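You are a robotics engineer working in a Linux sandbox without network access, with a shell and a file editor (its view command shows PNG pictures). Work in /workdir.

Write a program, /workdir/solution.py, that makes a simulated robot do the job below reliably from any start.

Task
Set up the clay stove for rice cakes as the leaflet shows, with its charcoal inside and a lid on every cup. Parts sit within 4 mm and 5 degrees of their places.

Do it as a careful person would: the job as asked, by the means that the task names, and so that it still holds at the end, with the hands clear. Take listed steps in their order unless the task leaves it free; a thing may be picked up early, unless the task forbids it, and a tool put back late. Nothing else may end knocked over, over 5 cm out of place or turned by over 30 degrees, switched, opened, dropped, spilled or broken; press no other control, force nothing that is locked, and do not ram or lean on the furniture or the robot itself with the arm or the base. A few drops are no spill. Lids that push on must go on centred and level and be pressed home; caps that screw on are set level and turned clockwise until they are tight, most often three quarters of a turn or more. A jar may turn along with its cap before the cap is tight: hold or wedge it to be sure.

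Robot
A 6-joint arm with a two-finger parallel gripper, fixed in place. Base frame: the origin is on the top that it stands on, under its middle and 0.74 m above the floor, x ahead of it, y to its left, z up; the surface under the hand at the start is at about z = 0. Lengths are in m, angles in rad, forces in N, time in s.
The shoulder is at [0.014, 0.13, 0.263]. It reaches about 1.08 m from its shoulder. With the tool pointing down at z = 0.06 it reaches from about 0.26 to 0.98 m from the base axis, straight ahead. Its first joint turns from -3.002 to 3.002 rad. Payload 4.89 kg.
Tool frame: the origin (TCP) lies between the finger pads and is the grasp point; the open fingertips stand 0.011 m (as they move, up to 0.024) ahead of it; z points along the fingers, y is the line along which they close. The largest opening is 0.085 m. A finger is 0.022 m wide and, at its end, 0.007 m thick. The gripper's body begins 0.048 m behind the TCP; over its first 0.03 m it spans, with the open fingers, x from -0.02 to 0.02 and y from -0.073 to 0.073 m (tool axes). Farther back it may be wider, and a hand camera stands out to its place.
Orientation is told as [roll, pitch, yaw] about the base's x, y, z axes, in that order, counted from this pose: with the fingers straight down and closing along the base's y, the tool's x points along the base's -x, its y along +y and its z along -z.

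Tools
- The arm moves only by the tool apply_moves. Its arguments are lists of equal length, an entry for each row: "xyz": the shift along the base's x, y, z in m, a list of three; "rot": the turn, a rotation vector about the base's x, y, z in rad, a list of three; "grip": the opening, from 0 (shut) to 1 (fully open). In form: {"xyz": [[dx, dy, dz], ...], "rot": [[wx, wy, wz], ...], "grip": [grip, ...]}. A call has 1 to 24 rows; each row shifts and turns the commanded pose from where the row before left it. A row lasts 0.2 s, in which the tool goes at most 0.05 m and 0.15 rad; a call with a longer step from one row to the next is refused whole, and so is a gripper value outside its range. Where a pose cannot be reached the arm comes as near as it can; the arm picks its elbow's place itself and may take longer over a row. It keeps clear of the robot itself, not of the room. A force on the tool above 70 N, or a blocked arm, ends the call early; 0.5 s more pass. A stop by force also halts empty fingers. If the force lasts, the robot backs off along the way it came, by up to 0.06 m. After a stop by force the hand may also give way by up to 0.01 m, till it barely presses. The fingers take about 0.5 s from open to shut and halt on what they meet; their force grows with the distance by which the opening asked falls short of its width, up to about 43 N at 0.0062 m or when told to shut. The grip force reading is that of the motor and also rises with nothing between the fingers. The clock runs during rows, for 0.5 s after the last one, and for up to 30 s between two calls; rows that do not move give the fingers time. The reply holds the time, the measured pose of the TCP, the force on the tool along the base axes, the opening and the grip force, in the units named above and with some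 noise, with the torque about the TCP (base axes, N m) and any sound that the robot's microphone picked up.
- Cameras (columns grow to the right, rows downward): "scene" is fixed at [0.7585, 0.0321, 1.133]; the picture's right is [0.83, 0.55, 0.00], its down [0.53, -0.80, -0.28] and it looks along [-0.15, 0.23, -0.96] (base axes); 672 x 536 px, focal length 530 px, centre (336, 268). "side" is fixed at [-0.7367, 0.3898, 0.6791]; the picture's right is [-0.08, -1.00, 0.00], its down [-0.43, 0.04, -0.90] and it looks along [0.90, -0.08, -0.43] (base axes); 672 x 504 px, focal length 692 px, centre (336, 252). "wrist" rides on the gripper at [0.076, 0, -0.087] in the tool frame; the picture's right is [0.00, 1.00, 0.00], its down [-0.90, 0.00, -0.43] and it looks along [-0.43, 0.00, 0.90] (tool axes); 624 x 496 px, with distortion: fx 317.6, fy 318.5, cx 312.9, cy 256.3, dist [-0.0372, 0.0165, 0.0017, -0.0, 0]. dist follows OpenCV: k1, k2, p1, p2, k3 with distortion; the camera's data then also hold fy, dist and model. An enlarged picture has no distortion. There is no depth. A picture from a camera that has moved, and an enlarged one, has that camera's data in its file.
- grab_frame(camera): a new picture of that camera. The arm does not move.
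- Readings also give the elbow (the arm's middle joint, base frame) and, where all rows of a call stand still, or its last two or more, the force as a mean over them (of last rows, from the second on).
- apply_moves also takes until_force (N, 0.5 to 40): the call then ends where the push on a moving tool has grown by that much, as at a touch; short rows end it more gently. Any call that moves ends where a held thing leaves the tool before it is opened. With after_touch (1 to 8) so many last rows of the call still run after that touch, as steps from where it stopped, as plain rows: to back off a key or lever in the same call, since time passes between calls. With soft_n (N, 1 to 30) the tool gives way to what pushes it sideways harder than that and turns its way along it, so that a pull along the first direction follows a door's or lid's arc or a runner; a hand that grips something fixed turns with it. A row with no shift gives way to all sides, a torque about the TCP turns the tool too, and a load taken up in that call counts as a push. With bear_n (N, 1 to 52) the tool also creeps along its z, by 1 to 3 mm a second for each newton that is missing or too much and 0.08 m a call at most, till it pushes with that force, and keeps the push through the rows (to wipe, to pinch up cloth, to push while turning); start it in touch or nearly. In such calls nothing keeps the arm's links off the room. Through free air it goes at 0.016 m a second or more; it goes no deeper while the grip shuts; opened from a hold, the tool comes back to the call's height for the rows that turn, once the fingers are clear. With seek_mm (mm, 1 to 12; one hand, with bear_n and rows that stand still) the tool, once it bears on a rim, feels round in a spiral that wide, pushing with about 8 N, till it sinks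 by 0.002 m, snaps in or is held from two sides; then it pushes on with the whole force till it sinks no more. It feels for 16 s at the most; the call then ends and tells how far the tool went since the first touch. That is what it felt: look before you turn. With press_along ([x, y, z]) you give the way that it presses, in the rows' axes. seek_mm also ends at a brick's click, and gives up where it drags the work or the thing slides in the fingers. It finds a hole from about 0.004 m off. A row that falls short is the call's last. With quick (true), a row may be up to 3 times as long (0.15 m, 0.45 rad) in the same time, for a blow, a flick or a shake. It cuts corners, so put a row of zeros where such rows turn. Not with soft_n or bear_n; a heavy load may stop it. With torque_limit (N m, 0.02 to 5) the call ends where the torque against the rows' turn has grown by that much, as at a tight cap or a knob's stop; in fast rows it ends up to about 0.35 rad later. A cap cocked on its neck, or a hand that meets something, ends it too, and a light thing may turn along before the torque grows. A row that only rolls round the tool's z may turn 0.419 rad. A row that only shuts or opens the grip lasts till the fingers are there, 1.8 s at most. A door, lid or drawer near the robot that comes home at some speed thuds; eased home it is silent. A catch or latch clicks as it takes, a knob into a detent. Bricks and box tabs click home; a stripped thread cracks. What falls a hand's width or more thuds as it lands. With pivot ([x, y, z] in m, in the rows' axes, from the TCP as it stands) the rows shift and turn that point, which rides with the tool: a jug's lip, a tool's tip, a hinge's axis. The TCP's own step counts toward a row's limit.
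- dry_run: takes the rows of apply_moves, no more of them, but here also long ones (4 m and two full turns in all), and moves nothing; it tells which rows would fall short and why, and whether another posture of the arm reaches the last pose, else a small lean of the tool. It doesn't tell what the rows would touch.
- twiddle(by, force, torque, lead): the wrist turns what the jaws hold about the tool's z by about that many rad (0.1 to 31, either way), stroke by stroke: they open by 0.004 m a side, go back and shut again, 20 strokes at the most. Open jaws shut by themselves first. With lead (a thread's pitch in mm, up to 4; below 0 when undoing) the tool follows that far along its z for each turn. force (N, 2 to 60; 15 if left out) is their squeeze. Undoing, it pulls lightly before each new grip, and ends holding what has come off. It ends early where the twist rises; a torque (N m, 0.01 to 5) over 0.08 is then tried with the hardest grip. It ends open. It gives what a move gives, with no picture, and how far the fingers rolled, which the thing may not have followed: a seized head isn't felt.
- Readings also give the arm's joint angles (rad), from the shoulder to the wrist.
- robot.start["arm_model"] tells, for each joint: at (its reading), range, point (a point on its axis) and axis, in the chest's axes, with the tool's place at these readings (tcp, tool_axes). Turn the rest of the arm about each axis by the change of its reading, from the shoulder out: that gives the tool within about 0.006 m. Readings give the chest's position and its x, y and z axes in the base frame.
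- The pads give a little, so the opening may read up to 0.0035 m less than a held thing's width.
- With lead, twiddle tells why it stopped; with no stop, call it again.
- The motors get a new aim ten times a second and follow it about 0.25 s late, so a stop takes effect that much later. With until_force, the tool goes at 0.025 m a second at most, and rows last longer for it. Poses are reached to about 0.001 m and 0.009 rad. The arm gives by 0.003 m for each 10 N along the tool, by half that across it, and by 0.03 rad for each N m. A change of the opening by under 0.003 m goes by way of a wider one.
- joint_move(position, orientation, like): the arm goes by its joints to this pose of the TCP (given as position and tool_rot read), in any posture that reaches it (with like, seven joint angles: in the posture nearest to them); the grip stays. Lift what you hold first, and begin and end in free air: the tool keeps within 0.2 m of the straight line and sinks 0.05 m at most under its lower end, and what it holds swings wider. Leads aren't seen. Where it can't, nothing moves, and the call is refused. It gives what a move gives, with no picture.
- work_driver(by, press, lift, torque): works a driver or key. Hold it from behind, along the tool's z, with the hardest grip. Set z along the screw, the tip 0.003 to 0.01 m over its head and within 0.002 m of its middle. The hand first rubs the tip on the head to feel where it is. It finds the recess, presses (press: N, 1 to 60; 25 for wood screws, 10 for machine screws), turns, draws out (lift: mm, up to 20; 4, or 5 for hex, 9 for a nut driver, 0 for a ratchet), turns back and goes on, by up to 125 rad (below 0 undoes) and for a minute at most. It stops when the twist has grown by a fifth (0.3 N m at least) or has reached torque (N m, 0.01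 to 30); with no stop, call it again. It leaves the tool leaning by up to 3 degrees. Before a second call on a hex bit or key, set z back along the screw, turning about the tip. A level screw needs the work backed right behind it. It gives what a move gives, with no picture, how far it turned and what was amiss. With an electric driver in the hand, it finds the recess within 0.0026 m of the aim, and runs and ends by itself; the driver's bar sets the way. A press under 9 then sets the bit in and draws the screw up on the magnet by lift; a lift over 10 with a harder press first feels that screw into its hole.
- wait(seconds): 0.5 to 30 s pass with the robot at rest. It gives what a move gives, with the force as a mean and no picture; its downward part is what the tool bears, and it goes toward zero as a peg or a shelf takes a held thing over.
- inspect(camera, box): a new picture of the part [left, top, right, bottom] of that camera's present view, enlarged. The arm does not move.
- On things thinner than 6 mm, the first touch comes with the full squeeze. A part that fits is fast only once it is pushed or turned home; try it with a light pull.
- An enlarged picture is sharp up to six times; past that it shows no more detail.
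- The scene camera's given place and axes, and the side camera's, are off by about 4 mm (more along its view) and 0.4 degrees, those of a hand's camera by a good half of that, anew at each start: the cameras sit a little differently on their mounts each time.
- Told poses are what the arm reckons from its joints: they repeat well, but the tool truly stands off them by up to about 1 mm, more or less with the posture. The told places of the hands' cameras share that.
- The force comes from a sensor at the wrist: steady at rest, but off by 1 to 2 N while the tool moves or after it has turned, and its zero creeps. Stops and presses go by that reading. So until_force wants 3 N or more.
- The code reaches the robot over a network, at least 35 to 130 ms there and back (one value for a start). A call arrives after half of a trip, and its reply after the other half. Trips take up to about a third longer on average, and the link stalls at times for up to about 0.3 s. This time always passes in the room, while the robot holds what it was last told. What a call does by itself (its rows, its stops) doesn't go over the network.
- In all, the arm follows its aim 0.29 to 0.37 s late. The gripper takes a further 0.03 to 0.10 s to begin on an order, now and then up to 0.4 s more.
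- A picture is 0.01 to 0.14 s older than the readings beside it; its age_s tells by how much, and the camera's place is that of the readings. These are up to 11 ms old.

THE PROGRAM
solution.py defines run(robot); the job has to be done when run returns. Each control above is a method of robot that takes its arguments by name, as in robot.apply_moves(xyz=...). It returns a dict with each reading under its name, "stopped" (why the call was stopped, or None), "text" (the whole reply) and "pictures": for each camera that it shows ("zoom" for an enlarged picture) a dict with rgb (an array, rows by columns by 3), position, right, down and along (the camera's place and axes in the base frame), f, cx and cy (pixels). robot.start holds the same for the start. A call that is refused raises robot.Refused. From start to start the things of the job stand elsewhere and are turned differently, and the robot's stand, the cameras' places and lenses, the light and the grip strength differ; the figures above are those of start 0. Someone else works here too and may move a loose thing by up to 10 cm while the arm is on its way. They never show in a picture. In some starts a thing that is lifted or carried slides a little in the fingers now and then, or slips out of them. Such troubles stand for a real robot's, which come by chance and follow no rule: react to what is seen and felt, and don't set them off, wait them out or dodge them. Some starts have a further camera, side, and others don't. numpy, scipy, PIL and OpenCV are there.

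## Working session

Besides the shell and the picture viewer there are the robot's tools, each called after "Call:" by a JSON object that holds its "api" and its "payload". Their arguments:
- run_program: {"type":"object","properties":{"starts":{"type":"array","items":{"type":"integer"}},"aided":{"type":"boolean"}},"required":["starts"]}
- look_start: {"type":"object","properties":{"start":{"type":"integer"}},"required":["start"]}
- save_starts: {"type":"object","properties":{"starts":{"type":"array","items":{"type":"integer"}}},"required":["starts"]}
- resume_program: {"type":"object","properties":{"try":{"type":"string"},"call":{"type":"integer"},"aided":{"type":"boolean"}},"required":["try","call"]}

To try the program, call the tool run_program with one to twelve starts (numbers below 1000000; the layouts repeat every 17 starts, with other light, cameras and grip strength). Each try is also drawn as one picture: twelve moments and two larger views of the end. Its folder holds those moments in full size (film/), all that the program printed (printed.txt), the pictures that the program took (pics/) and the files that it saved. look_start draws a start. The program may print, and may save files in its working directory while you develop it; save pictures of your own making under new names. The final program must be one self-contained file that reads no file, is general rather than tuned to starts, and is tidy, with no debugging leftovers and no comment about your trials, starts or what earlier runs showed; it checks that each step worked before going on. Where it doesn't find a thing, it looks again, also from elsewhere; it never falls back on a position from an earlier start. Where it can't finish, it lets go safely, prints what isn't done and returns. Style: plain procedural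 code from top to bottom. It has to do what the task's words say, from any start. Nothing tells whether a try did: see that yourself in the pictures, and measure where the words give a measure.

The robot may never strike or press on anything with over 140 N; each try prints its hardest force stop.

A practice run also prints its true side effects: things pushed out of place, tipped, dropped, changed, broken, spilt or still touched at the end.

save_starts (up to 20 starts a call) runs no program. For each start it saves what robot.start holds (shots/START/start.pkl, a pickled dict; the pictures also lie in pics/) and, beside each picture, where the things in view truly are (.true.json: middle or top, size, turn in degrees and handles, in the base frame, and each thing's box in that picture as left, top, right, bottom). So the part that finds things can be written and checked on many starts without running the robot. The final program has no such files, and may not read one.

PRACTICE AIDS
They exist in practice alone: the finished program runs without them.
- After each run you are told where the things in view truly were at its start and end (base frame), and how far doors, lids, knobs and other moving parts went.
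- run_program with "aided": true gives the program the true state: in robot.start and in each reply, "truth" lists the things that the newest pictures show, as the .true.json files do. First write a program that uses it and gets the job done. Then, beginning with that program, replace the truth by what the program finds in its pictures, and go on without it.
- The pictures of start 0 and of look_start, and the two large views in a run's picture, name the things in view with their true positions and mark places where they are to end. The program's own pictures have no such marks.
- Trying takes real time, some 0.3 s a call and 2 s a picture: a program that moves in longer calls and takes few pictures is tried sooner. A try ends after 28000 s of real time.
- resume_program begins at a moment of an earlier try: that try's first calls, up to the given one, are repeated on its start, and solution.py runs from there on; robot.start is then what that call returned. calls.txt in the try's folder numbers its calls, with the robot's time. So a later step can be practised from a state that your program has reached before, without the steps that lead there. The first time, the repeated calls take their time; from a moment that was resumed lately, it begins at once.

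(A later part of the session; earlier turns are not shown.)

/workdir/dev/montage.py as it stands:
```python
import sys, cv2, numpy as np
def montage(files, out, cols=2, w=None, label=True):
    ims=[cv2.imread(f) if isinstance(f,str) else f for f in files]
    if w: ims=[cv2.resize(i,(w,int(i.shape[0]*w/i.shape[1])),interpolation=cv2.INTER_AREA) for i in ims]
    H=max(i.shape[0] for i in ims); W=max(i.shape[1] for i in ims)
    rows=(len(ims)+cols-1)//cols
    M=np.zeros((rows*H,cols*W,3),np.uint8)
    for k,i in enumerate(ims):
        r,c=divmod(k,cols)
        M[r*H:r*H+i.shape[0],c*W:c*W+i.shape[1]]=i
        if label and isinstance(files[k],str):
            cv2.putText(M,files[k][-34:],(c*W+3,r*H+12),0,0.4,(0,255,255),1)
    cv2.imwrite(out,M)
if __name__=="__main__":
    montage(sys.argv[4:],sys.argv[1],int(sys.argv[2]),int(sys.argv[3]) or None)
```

Call:
{"api": "run_program", "payload": {"starts": [70,71,72,73,74,75,76,77,78,79,80,81]}}

```text
start 70: the program ran to its end; ended at 581 s after 463 calls; force stops 0; side effects: none; picture: runs/021_start70/film.png
truly, at the start (base frame, m): clay stove middle [0.542, 0.261, 0.07], turned -3.0 degrees; fire grate middle [0.129, 0.207, 0.012], turned -4.0 degrees; charcoal briquette middle [0.267, 0.204, 0.023], turned 1.0 degrees; cup plate middle [0.263, 0.365, 0.006], turned 2.0 degrees; clay cup middle [0.72, 0.195, 0.012], turned 0.0 degrees; clay lid middle [0.724, 0.373, 0.016], turned 2.0 degrees; clay cup middle [0.807, 0.09, 0.012], turned 41.0 degrees; clay lid middle [0.81, 0.375, 0.016], turned 25.0 degrees; clay cup middle [0.941, 0.19, 0.012], turned 56.0 degrees; clay lid middle [0.9, 0.375, 0.016], turned 50.0 degrees; clay cup middle [0.72, 0.285, 0.012], turned 120.0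 degrees; clay lid middle [0.705, 0.465, 0.016], turned 68.0 degrees; clay cup middle [0.81, 0.285, 0.012], turned 160.0 degrees; clay lid middle [0.798, 0.468, 0.016], turned 81.0 degrees; clay cup middle [0.797, 0.189, 0.012], turned -173.0 degrees; clay lid middle [0.838, 0.555, 0.016], turned 96.0 degrees
truly, at the end (base frame, m): clay stove middle [0.542, 0.261, 0.07], turned -3.0 degrees; fire grate middle [0.543, 0.276, 0.062], turned -3.0 degrees; charcoal briquette middle [0.544, 0.275, 0.083], turned 2.0 degrees; cup plate middle [0.543, 0.276, 0.131], turned -3.0 degrees; clay cup middle [0.544, 0.276, 0.134], turned 0.0 degrees; clay lid middle [0.544, 0.277, 0.156], turned 2.0 degrees; clay cup middle [0.61, 0.249, 0.134], turned 41.0 degrees; clay lid middle [0.611, 0.249, 0.156], turned 25.0 degrees; clay cup middle [0.474, 0.258, 0.134], turned 55.0 degrees; clay lid middle [0.505, 0.337, 0.156], turned 50.0 degrees; clay cup middle [0.54, 0.205, 0.134], turned 110.0 degrees; clay lid middle [0.54, 0.205, 0.156], turned 69.0 degrees; clay cup middle [0.505, 0.337, 0.134], turned 130.0 degrees; clay lid middle [0.589, 0.331, 0.156], turned 81.0 degrees; clay cup middle [0.589, 0.331, 0.134], turned -173.0 degrees; clay lid middle [0.474, 0.258, 0.156], turned 96.0 degrees
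The stove is set up.

start 71: the program ran to its end; ended at 547 s after 432 calls; force stops 0; side effects: none; picture: runs/021_start71/film.png
truly, at the start (base frame, m): clay stove middle [0.524, 0.349, 0.07], turned 0.0 degrees; fire grate middle [0.126, 0.225, 0.012], turned -33.0 degrees; charcoal briquette middle [0.329, 0.158, 0.023], turned -36.0 degrees; cup plate middle [0.235, 0.38, 0.006], turned 11.0 degrees; clay cup middle [0.709, 0.173, 0.012], turned -8.0 degrees; clay lid middle [0.708, 0.377, 0.016], turned -3.0 degrees; clay cup middle [0.805, 0.18, 0.012], turned 50.0 degrees; clay lid middle [0.81, 0.375, 0.016], turned 25.0 degrees; clay cup middle [0.951, 0.193, 0.012], turned 60.0 degrees; clay lid middle [0.9, 0.375, 0.016], turned 50.0 degrees; clay cup middle [0.697, 0.268, 0.012], turned 117.0 degrees; clay lid middle [0.699, 0.468, 0.016], turned 75.0 degrees; clay cup middle [0.802, 0.282, 0.012], turned 161.0 degrees; clay lid middle [0.81, 0.49, 0.016], turned 95.0 degrees; clay cup middle [0.923, 0.285, 0.012], turned -171.0 degrees; clay lid middle [0.921, 0.491, 0.016], turned 146.0 degrees
truly, at the end (base frame, m): clay stove middle [0.524, 0.349, 0.07], turned 0.0 degrees; fire grate middle [0.525, 0.364, 0.062], turned -30.0 degrees; charcoal briquette middle [0.525, 0.364, 0.083], turned -36.0 degrees; cup plate middle [0.524, 0.364, 0.131], turned 0.0 degrees; clay cup middle [0.524, 0.365, 0.134], turned -8.0 degrees; clay lid middle [0.525, 0.364, 0.156], turned -3.0 degrees; clay cup middle [0.593, 0.342, 0.134], turned 51.0 degrees; clay lid middle [0.593, 0.342, 0.156], turned 25.0 degrees; clay cup middle [0.457, 0.342, 0.134], turned 60.0 degrees; clay lid middle [0.482, 0.424, 0.156], turned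 50.0 degrees; clay cup middle [0.525, 0.293, 0.134], turned 138.0 degrees; clay lid middle [0.526, 0.293, 0.156], turned 75.0 degrees; clay cup middle [0.567, 0.423, 0.134], turned 161.0 degrees; clay lid middle [0.567, 0.423, 0.156], turned 95.0 degrees; clay cup middle [0.482, 0.423, 0.134], turned 169.0 degrees; clay lid middle [0.457, 0.343, 0.156], turned 145.0 degrees
The stove is set up.

start 72: the program ran to its end; ended at 574 s after 448 calls; force stops 0; side effects: none; picture: runs/021_start72/film.png
truly, at the start (base frame, m): clay stove middle [0.531, 0.333, 0.07], turned -2.0 degrees; fire grate middle [0.101, 0.215, 0.012], turned -11.0 degrees; charcoal briquette middle [0.34, 0.138, 0.023], turned -8.0 degrees; cup plate middle [0.252, 0.363, 0.006], turned 4.0 degrees; clay cup middle [0.629, 0.084, 0.012], turned 21.0 degrees; clay lid middle [0.72, 0.375, 0.016], turned 0.0 degrees; clay cup middle [0.73, 0.123, 0.012], turned 17.0 degrees; clay lid middle [0.81, 0.375, 0.016], turned 25.0 degrees; clay cup middle [0.873, 0.173, 0.012], turned 96.0 degrees; clay lid middle [0.9, 0.375, 0.016], turned 50.0 degrees; clay cup middle [0.715, 0.225, 0.012], turned 110.0 degrees; clay lid middle [0.715, 0.469, 0.016], turned 75.0 degrees; clay cup middle [0.809, 0.279, 0.012], turned 155.0 degrees; clay lid middle [0.81, 0.465, 0.016], turned 100.0 degrees; clay cup middle [0.928, 0.288, 0.012], turned 171.0 degrees; clay lid middle [0.837, 0.575, 0.016], turned 122.0 degrees
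truly, at the end (base frame, m): clay stove middle [0.531, 0.333, 0.07], turned -2.0 degrees; fire grate middle [0.533, 0.347, 0.062], turned -2.0 degrees; charcoal briquette middle [0.533, 0.347, 0.083], turned -9.0 degrees; cup plate middle [0.532, 0.348, 0.131], turned -3.0 degrees; clay cup middle [0.533, 0.348, 0.134], turned 21.0 degrees; clay lid middle [0.533, 0.348, 0.156], turned 0.0 degrees; clay cup middle [0.529, 0.276, 0.134], turned 47.0 degrees; clay lid middle [0.6, 0.323, 0.156], turned 25.0 degrees; clay cup middle [0.493, 0.409, 0.134], turned 76.0 degrees; clay lid middle [0.494, 0.409, 0.156], turned 50.0 degrees; clay cup middle [0.6, 0.323, 0.134], turned 110.0 degrees; clay lid middle [0.53, 0.276, 0.156], turned 75.0 degrees; clay cup middle [0.577, 0.404, 0.134], turned 155.0 degrees; clay lid middle [0.578, 0.404, 0.156], turned 100.0 degrees; clay cup middle [0.463, 0.328, 0.134], turned 171.0 degrees; clay lid middle [0.465, 0.328, 0.156], turned 122.0 degrees
The stove is set up.

start 73: the program ran to its end; ended at 603 s after 481 calls; force stops 0; side effects: none; picture: runs/021_start73/film.png
truly, at the start (base frame, m): clay stove middle [0.534, 0.324, 0.07], turned 2.0 degrees; fire grate middle [0.144, 0.198, 0.012], turned 18.0 degrees; charcoal briquette middle [0.337, 0.092, 0.023], turned -20.0 degrees; cup plate middle [0.194, 0.395, 0.006], turned -4.0 degrees; clay cup middle [0.618, 0.132, 0.012], turned -5.0 degrees; clay lid middle [0.72, 0.375, 0.016], turned 0.0 degrees; clay cup middle [0.776, 0.117, 0.012], turned 34.0 degrees; clay lid middle [0.81, 0.375, 0.016], turned 25.0 degrees; clay cup middle [0.937, 0.167, 0.012], turned 110.0 degrees; clay lid middle [0.9, 0.375, 0.016], turned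 50.0 degrees; clay cup middle [0.718, 0.255, 0.012], turned 116.0 degrees; clay lid middle [0.722, 0.464, 0.016], turned 82.0 degrees; clay cup middle [0.81, 0.285, 0.012], turned 160.0 degrees; clay lid middle [0.813, 0.463, 0.016], turned 95.0 degrees; clay cup middle [0.911, 0.279, 0.012], turned -154.0 degrees; clay lid middle [0.905, 0.521, 0.016], turned 91.0 degrees
truly, at the end (base frame, m): clay stove middle [0.534, 0.324, 0.07], turned 2.0 degrees; fire grate middle [0.534, 0.339, 0.062], turned 32.0 degrees; charcoal briquette middle [0.534, 0.339, 0.083], turned -21.0 degrees; cup plate middle [0.534, 0.339, 0.131], turned 2.0 degrees; clay cup middle [0.533, 0.34, 0.134], turned -5.0 degrees; clay lid middle [0.534, 0.34, 0.156], turned 0.0 degrees; clay cup middle [0.603, 0.319, 0.134], turned 34.0 degrees; clay lid middle [0.604, 0.319, 0.156], turned 25.0 degrees; clay cup middle [0.49, 0.396, 0.134], turned 100.0 degrees; clay lid middle [0.49, 0.397, 0.156], turned 50.0 degrees; clay cup middle [0.537, 0.268, 0.134], turned 136.0 degrees; clay lid middle [0.538, 0.268, 0.156], turned 82.0 degrees; clay cup middle [0.575, 0.399, 0.134], turned 160.0 degrees; clay lid middle [0.575, 0.399, 0.156], turned 95.0 degrees; clay cup middle [0.466, 0.315, 0.134], turned -154.0 degrees; clay lid middle [0.466, 0.315, 0.156], turned 91.0 degrees
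Trouble with cup 3: the cup has been moved.
The stove is set up.

start 74: the program ran to its end; ended at 639 s after 495 calls; force stops 0; side effects: none; picture: runs/021_start74/film.png
truly, at the start (base frame, m): clay stove middle [0.518, 0.329, 0.07], turned 0.0 degrees; fire grate middle [0.207, 0.082, 0.012], turned 5.0 degrees; charcoal briquette middle [0.239, 0.19, 0.023], turned 0.0 degrees; cup plate middle [0.215, 0.385, 0.006], turned 12.0 degrees; clay cup middle [0.664, 0.086, 0.012], turned 2.0 degrees; clay lid middle [0.709, 0.378, 0.016], turned 7.0 degrees; clay cup middle [0.759, 0.125, 0.012], turned 64.0 degrees; clay lid middle [0.811, 0.376, 0.016], turned 14.0 degrees; clay cup middle [0.901, 0.112, 0.012], turned 85.0 degrees; clay lid middle [0.9, 0.375, 0.016], turned 50.0 degrees; clay cup middle [0.702, 0.214, 0.012], turned 94.0 degrees; clay lid middle [0.726, 0.463, 0.016], turned 82.0 degrees; clay cup middle [0.793, 0.269, 0.012], turned 167.0 degrees; clay lid middle [0.813, 0.468, 0.016], turned 96.0 degrees; clay cup middle [0.901, 0.246, 0.012], turned -133.0 degrees; clay lid middle [0.884, 0.577, 0.016], turned 139.0 degrees
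truly, at the end (base frame, m): clay stove middle [0.504, 0.268, 0.07], turned -1.0 degrees; fire grate middle [0.505, 0.284, 0.062], turned -1.0 degrees; charcoal briquette middle [0.505, 0.285, 0.083], turned 1.0 degrees; cup plate middle [0.505, 0.284, 0.131], turned -1.0 degrees; clay cup middle [0.505, 0.284, 0.134], turned 2.0 degrees; clay lid middle [0.505, 0.284, 0.156], turned 7.0 degrees; clay cup middle [0.573, 0.261, 0.134], turned 64.0 degrees; clay lid middle [0.574, 0.261, 0.156], turned 15.0 degrees; clay cup middle [0.464, 0.343, 0.134], turned 65.0 degrees; clay lid middle [0.465, 0.343, 0.156], turned 50.0 degrees; clay cup middle [0.504, 0.212, 0.134], turned 114.0 degrees; clay lid middle [0.504, 0.213, 0.156], turned 82.0 degrees; clay cup middle [0.548, 0.342, 0.134], turned 167.0 degrees; clay lid middle [0.549, 0.342, 0.156], turned 96.0 degrees; clay cup middle [0.436, 0.263, 0.134], turned -134.0 degrees; clay lid middle [0.436, 0.263, 0.156], turned 139.0 degrees
The stove is set up.

start 75: the program ran to its end; ended at 579 s after 439 calls; force stops 0; side effects: none; picture: runs/021_start75/film.png
truly, at the start (base frame, m): clay stove middle [0.535, 0.253, 0.07], turned 0.0 degrees; fire grate middle [0.122, 0.229, 0.012], turned 16.0 degrees; charcoal briquette middle [0.273, 0.212, 0.023], turned -7.0 degrees; cup plate middle [0.221, 0.389, 0.006], turned -10.0 degrees; clay cup middle [0.612, 0.073, 0.012], turned 5.0 degrees; clay lid middle [0.71, 0.373, 0.016], turned -5.0 degrees; clay cup middle [0.781, 0.188, 0.012], turned 15.0 degrees; clay lid middle [0.81, 0.375, 0.016], turned 25.0 degrees; clay cup middle [0.861, 0.1, 0.012], turned 104.0 degrees; clay lid middle [0.9, 0.375, 0.016], turned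 50.0 degrees; clay cup middle [0.708, 0.281, 0.012], turned 122.0 degrees; clay lid middle [0.679, 0.456, 0.016], turned 86.0 degrees; clay cup middle [0.8, 0.272, 0.012], turned 173.0 degrees; clay lid middle [0.81, 0.537, 0.016], turned 84.0 degrees; clay cup middle [0.927, 0.286, 0.012], turned -168.0 degrees; clay lid middle [0.907, 0.544, 0.016], turned 127.0 degrees
truly, at the end (base frame, m): clay stove middle [0.535, 0.253, 0.07], turned 0.0 degrees; fire grate middle [0.536, 0.268, 0.062], turned 30.0 degrees; charcoal briquette middle [0.536, 0.268, 0.083], turned -7.0 degrees; cup plate middle [0.536, 0.269, 0.131], turned 0.0 degrees; clay cup middle [0.536, 0.269, 0.134], turned 5.0 degrees; clay lid middle [0.536, 0.268, 0.156], turned -4.0 degrees; clay cup middle [0.605, 0.246, 0.134], turned 15.0 degrees; clay lid middle [0.605, 0.247, 0.156], turned 25.0 degrees; clay cup middle [0.494, 0.327, 0.134], turned 84.0 degrees; clay lid middle [0.495, 0.328, 0.156], turned 50.0 degrees; clay cup middle [0.535, 0.197, 0.134], turned 122.0 degrees; clay lid middle [0.535, 0.197, 0.156], turned 86.0 degrees; clay cup middle [0.579, 0.327, 0.134], turned 173.0 degrees; clay lid middle [0.58, 0.327, 0.156], turned 84.0 degrees; clay cup middle [0.467, 0.247, 0.134], turned -168.0 degrees; clay lid middle [0.468, 0.247, 0.156], turned 128.0 degrees
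The stove is set up.

start 76: the program ran to its end; ended at 641 s after 503 calls; force stops 0; side effects: none; picture: runs/021_start76/film.png
truly, at the start (base frame, m): clay stove middle [0.52, 0.334, 0.07], turned 2.0 degrees; fire grate middle [0.099, 0.274, 0.012], turned -36.0 degrees; charcoal briquette middle [0.355, 0.201, 0.023], turned -11.0 degrees; cup plate middle [0.265, 0.361, 0.006], turned 2.0 degrees; clay cup middle [0.659, 0.143, 0.012], turned -2.0 degrees; clay lid middle [0.717, 0.374, 0.016], turned 2.0 degrees; clay cup middle [0.743, 0.093, 0.012], turned 26.0 degrees; clay lid middle [0.81, 0.375, 0.016], turned 25.0 degrees; clay cup middle [0.926, 0.169, 0.012], turned 72.0 degrees; clay lid middle [0.9, 0.375, 0.016], turned 50.0 degrees; clay cup middle [0.712, 0.27, 0.012], turned 126.0 degrees; clay lid middle [0.723, 0.467, 0.016], turned 71.0 degrees; clay cup middle [0.808, 0.225, 0.012], turned -180.0 degrees; clay lid middle [0.81, 0.465, 0.016], turned 100.0 degrees; clay cup middle [0.926, 0.273, 0.012], turned -143.0 degrees; clay lid middle [0.901, 0.554, 0.016], turned 140.0 degrees
truly, at the end (base frame, m): clay stove middle [0.52, 0.334, 0.07], turned 2.0 degrees; fire grate middle [0.52, 0.35, 0.062], turned -28.0 degrees; charcoal briquette middle [0.52, 0.35, 0.083], turned -10.0 degrees; cup plate middle [0.521, 0.35, 0.131], turned 2.0 degrees; clay cup middle [0.521, 0.35, 0.134], turned -2.0 degrees; clay lid middle [0.522, 0.35, 0.156], turned 3.0 degrees; clay cup middle [0.524, 0.278, 0.134], turned 56.0 degrees; clay lid middle [0.589, 0.331, 0.156], turned 45.0 degrees; clay cup middle [0.475, 0.406, 0.134], turned 62.0 degrees; clay lid middle [0.475, 0.406, 0.156], turned 50.0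 degrees; clay cup middle [0.589, 0.33, 0.134], turned 104.0 degrees; clay lid middle [0.524, 0.278, 0.156], turned 71.0 degrees; clay cup middle [0.56, 0.41, 0.134], turned -176.0 degrees; clay lid middle [0.56, 0.41, 0.156], turned 100.0 degrees; clay cup middle [0.453, 0.324, 0.134], turned -144.0 degrees; clay lid middle [0.453, 0.325, 0.156], turned 136.0 degrees
Trouble with cup 3: stopped in row 7: the held thing left the tool; the commanded pose is now the measured one.
The stove is set up.

start 77: the program ran to its end; ended at 611 s after 464 calls; force stops 0; side effects: none; picture: runs/021_start77/film.png
truly, at the start (base frame, m): clay stove middle [0.54, 0.287, 0.07], turned -4.0 degrees; fire grate middle [0.109, 0.187, 0.012], turned 6.0 degrees; charcoal briquette middle [0.308, 0.084, 0.023], turned 3.0 degrees; cup plate middle [0.231, 0.375, 0.006], turned 7.0 degrees; clay cup middle [0.647, 0.091, 0.012], turned -17.0 degrees; clay lid middle [0.72, 0.375, 0.016], turned 0.0 degrees; clay cup middle [0.78, 0.193, 0.012], turned 45.0 degrees; clay lid middle [0.8, 0.37, 0.016], turned 2.0 degrees; clay cup middle [0.79, 0.083, 0.012], turned 52.0 degrees; clay lid middle [0.9, 0.375, 0.016], turned 50.0 degrees; clay cup middle [0.72, 0.285, 0.012], turned 120.0 degrees; clay lid middle [0.72, 0.463, 0.016], turned 81.0 degrees; clay cup middle [0.81, 0.285, 0.012], turned 160.0 degrees; clay lid middle [0.809, 0.452, 0.016], turned 98.0 degrees; clay cup middle [0.929, 0.253, 0.012], turned 178.0 degrees; clay lid middle [0.932, 0.507, 0.016], turned 108.0 degrees
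truly, at the end (base frame, m): clay stove middle [0.54, 0.287, 0.07], turned -4.0 degrees; fire grate middle [0.541, 0.302, 0.062], turned -64.0 degrees; charcoal briquette middle [0.54, 0.302, 0.083], turned 3.0 degrees; cup plate middle [0.542, 0.302, 0.131], turned -3.0 degrees; clay cup middle [0.542, 0.303, 0.134], turned -17.0 degrees; clay lid middle [0.542, 0.303, 0.156], turned 0.0 degrees; clay cup middle [0.587, 0.358, 0.134], turned 44.0 degrees; clay lid middle [0.609, 0.276, 0.156], turned -2.0 degrees; clay cup middle [0.609, 0.276, 0.134], turned 52.0 degrees; clay lid middle [0.504, 0.363, 0.156], turned 50.0 degrees; clay cup middle [0.537, 0.23, 0.134], turned 120.0 degrees; clay lid middle [0.537, 0.23, 0.156], turned 80.0 degrees; clay cup middle [0.503, 0.363, 0.134], turned 130.0 degrees; clay lid middle [0.587, 0.359, 0.156], turned 98.0 degrees; clay cup middle [0.472, 0.284, 0.134], turned 178.0 degrees; clay lid middle [0.472, 0.284, 0.156], turned 108.0 degrees
The stove is set up.

start 78: the program ran to its end; ended at 570 s after 438 calls; force stops 0; side effects: none; picture: runs/021_start78/film.png
truly, at the start (base frame, m): clay stove middle [0.534, 0.29, 0.07], turned 2.0 degrees; fire grate middle [0.083, 0.243, 0.012], turned -31.0 degrees; charcoal briquette middle [0.311, 0.102, 0.023], turned -33.0 degrees; cup plate middle [0.2, 0.401, 0.006], turned 14.0 degrees; clay cup middle [0.673, 0.093, 0.012], turned 13.0 degrees; clay lid middle [0.708, 0.377, 0.016], turned 1.0 degrees; clay cup middle [0.792, 0.135, 0.012], turned 62.0 degrees; clay lid middle [0.81, 0.375, 0.016], turned 25.0 degrees; clay cup middle [0.901, 0.175, 0.012], turned 89.0 degrees; clay lid middle [0.9, 0.375, 0.016], turned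 50.0 degrees; clay cup middle [0.72, 0.287, 0.012], turned 113.0 degrees; clay lid middle [0.721, 0.463, 0.016], turned 77.0 degrees; clay cup middle [0.81, 0.285, 0.012], turned 160.0 degrees; clay lid middle [0.81, 0.465, 0.016], turned 100.0 degrees; clay cup middle [0.948, 0.269, 0.012], turned -137.0 degrees; clay lid middle [0.896, 0.557, 0.016], turned 150.0 degrees
truly, at the end (base frame, m): clay stove middle [0.534, 0.29, 0.07], turned 2.0 degrees; fire grate middle [0.534, 0.305, 0.062], turned -28.0 degrees; charcoal briquette middle [0.534, 0.305, 0.083], turned -33.0 degrees; cup plate middle [0.535, 0.305, 0.131], turned 2.0 degrees; clay cup middle [0.535, 0.306, 0.134], turned 13.0 degrees; clay lid middle [0.535, 0.306, 0.156], turned 1.0 degrees; clay cup middle [0.604, 0.286, 0.134], turned 62.0 degrees; clay lid middle [0.604, 0.286, 0.156], turned 24.0 degrees; clay cup middle [0.491, 0.363, 0.134], turned 79.0 degrees; clay lid middle [0.491, 0.363, 0.156], turned 50.0 degrees; clay cup middle [0.537, 0.234, 0.134], turned 113.0 degrees; clay lid middle [0.538, 0.234, 0.156], turned 77.0 degrees; clay cup middle [0.575, 0.365, 0.134], turned 160.0 degrees; clay lid middle [0.575, 0.365, 0.156], turned 100.0 degrees; clay cup middle [0.467, 0.281, 0.134], turned -138.0 degrees; clay lid middle [0.468, 0.282, 0.156], turned 150.0 degrees
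The stove is set up.

start 79: the program ran to its end; ended at 560 s after 444 calls; force stops 0; side effects: none; picture: runs/021_start79/film.png
truly, at the start (base frame, m): clay stove middle [0.54, 0.32, 0.07], turned -1.0 degrees; fire grate middle [0.122, 0.231, 0.012], turned -17.0 degrees; charcoal briquette middle [0.262, 0.187, 0.023], turned -10.0 degrees; cup plate middle [0.22, 0.385, 0.006], turned -3.0 degrees; clay cup middle [0.662, 0.085, 0.012], turned 29.0 degrees; clay lid middle [0.725, 0.371, 0.016], turned -4.0 degrees; clay cup middle [0.787, 0.181, 0.012], turned 58.0 degrees; clay lid middle [0.81, 0.375, 0.016], turned 25.0 degrees; clay cup middle [0.879, 0.112, 0.012], turned 86.0 degrees; clay lid middle [0.9, 0.375, 0.016], turned 50.0 degrees; clay cup middle [0.72, 0.285, 0.012], turned 120.0 degrees; clay lid middle [0.715, 0.463, 0.016], turned 66.0 degrees; clay cup middle [0.81, 0.285, 0.012], turned 160.0 degrees; clay lid middle [0.81, 0.465, 0.016], turned 100.0 degrees; clay cup middle [0.944, 0.234, 0.012], turned -173.0 degrees; clay lid middle [0.943, 0.471, 0.016], turned 131.0 degrees
truly, at the end (base frame, m): clay stove middle [0.54, 0.32, 0.07], turned -1.0 degrees; fire grate middle [0.54, 0.335, 0.062], turned -31.0 degrees; charcoal briquette middle [0.54, 0.336, 0.083], turned -10.0 degrees; cup plate middle [0.54, 0.335, 0.131], turned -1.0 degrees; clay cup middle [0.541, 0.336, 0.134], turned 28.0 degrees; clay lid middle [0.542, 0.336, 0.156], turned -4.0 degrees; clay cup middle [0.609, 0.312, 0.134], turned 58.0 degrees; clay lid middle [0.609, 0.312, 0.156], turned 24.0 degrees; clay cup middle [0.499, 0.393, 0.134], turned 75.0 degrees; clay lid middle [0.5, 0.394, 0.156], turned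 50.0 degrees; clay cup middle [0.54, 0.264, 0.134], turned 130.0 degrees; clay lid middle [0.54, 0.264, 0.156], turned 66.0 degrees; clay cup middle [0.584, 0.393, 0.134], turned 159.0 degrees; clay lid middle [0.584, 0.393, 0.156], turned 99.0 degrees; clay cup middle [0.472, 0.314, 0.134], turned -173.0 degrees; clay lid middle [0.472, 0.315, 0.156], turned 132.0 degrees
The stove is set up.

start 80: the program ran to its end; ended at 579 s after 443 calls; force stops 0; side effects: none; picture: runs/021_start80/film.png
truly, at the start (base frame, m): clay stove middle [0.541, 0.279, 0.07], turned 1.0 degrees; fire grate middle [0.108, 0.282, 0.012], turned -17.0 degrees; charcoal briquette middle [0.235, 0.187, 0.023], turned -19.0 degrees; cup plate middle [0.268, 0.368, 0.006], turned -10.0 degrees; clay cup middle [0.71, 0.113, 0.012], turned -6.0 degrees; clay lid middle [0.719, 0.38, 0.016], turned -1.0 degrees; clay cup middle [0.814, 0.196, 0.012], turned 19.0 degrees; clay lid middle [0.81, 0.375, 0.016], turned 25.0 degrees; clay cup middle [0.909, 0.102, 0.012], turned 55.0 degrees; clay lid middle [0.9, 0.375, 0.016], turned 50.0 degrees; clay cup middle [0.711, 0.234, 0.012], turned 99.0 degrees; clay lid middle [0.669, 0.47, 0.016], turned 74.0 degrees; clay cup middle [0.812, 0.283, 0.012], turned 164.0 degrees; clay lid middle [0.793, 0.471, 0.016], turned 79.0 degrees; clay cup middle [0.909, 0.247, 0.012], turned -141.0 degrees; clay lid middle [0.897, 0.473, 0.016], turned 113.0 degrees
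truly, at the end (base frame, m): clay stove middle [0.541, 0.279, 0.07], turned 1.0 degrees; fire grate middle [0.541, 0.295, 0.062], turned -29.0 degrees; charcoal briquette middle [0.541, 0.295, 0.083], turned -19.0 degrees; cup plate middle [0.542, 0.294, 0.131], turned 1.0 degrees; clay cup middle [0.542, 0.295, 0.134], turned -6.0 degrees; clay lid middle [0.542, 0.295, 0.156], turned -2.0 degrees; clay cup middle [0.61, 0.273, 0.134], turned 18.0 degrees; clay lid middle [0.61, 0.273, 0.156], turned 25.0 degrees; clay cup middle [0.498, 0.352, 0.134], turned 45.0 degrees; clay lid middle [0.499, 0.353, 0.156], turned 50.0 degrees; clay cup middle [0.542, 0.222, 0.134], turned 109.0 degrees; clay lid middle [0.542, 0.223, 0.156], turned 74.0 degrees; clay cup middle [0.583, 0.353, 0.134], turned 165.0 degrees; clay lid middle [0.583, 0.353, 0.156], turned 79.0 degrees; clay cup middle [0.473, 0.271, 0.134], turned -141.0 degrees; clay lid middle [0.474, 0.271, 0.156], turned 113.0 degrees
The stove is set up.

start 81: the program ran to its end; ended at 574 s after 438 calls; force stops 0; side effects: none; picture: runs/021_start81/film.png
truly, at the start (base frame, m): clay stove middle [0.533, 0.319, 0.07], turned 0.0 degrees; fire grate middle [0.131, 0.232, 0.012], turned -21.0 degrees; charcoal briquette middle [0.306, 0.155, 0.023], turned 27.0 degrees; cup plate middle [0.276, 0.367, 0.006], turned 0.0 degrees; clay cup middle [0.665, 0.115, 0.012], turned -5.0 degrees; clay lid middle [0.72, 0.375, 0.016], turned 0.0 degrees; clay cup middle [0.787, 0.193, 0.012], turned 49.0 degrees; clay lid middle [0.803, 0.378, 0.016], turned 5.0 degrees; clay cup middle [0.883, 0.167, 0.012], turned 95.0 degrees; clay lid middle [0.9, 0.375, 0.016], turned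 50.0 degrees; clay cup middle [0.714, 0.287, 0.012], turned 126.0 degrees; clay lid middle [0.713, 0.462, 0.016], turned 90.0 degrees; clay cup middle [0.81, 0.285, 0.012], turned 160.0 degrees; clay lid middle [0.808, 0.472, 0.016], turned 95.0 degrees; clay cup middle [0.944, 0.247, 0.012], turned -170.0 degrees; clay lid middle [0.898, 0.492, 0.016], turned 128.0 degrees
truly, at the end (base frame, m): clay stove middle [0.533, 0.319, 0.07], turned 0.0 degrees; fire grate middle [0.533, 0.335, 0.062], turned -30.0 degrees; charcoal briquette middle [0.533, 0.335, 0.083], turned 27.0 degrees; cup plate middle [0.532, 0.335, 0.131], turned 0.0 degrees; clay cup middle [0.532, 0.335, 0.134], turned -5.0 degrees; clay lid middle [0.532, 0.336, 0.156], turned 0.0 degrees; clay cup middle [0.601, 0.312, 0.134], turned 49.0 degrees; clay lid middle [0.601, 0.313, 0.156], turned 5.0 degrees; clay cup middle [0.49, 0.393, 0.134], turned 85.0 degrees; clay lid middle [0.49, 0.394, 0.156], turned 50.0 degrees; clay cup middle [0.532, 0.263, 0.134], turned 126.0 degrees; clay lid middle [0.532, 0.264, 0.156], turned 90.0 degrees; clay cup middle [0.575, 0.393, 0.134], turned 160.0 degrees; clay lid middle [0.575, 0.394, 0.156], turned 95.0 degrees; clay cup middle [0.464, 0.312, 0.134], turned -170.0 degrees; clay lid middle [0.465, 0.312, 0.156], turned 128.0 degrees
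The stove is set up.
```

```bash
cd /workdir; ls runs/021_start70 runs/021_start70/pics | head -12; ls runs/021_start70/pics | tail -4; F=""; for d in runs/021_*; do F="$F $(ls $d/pics/*.png $d/pics/*.jpg 2>/dev/null | sort | tail -7 | head -1)"; done; python3 dev/montage.py /tmp/doors21.png 4 400 $F; grep -h -i "hardest" runs/021_*/printed.txt | head -3
```

```text
runs/021_start70:
calls.txt
film
film.png
pics
printed.txt
solution.py

runs/021_start70/pics:
000_scene.json
000_scene.png
000_side.json
502_zoom.json
502_zoom.png
506_zoom.json
506_zoom.png
```

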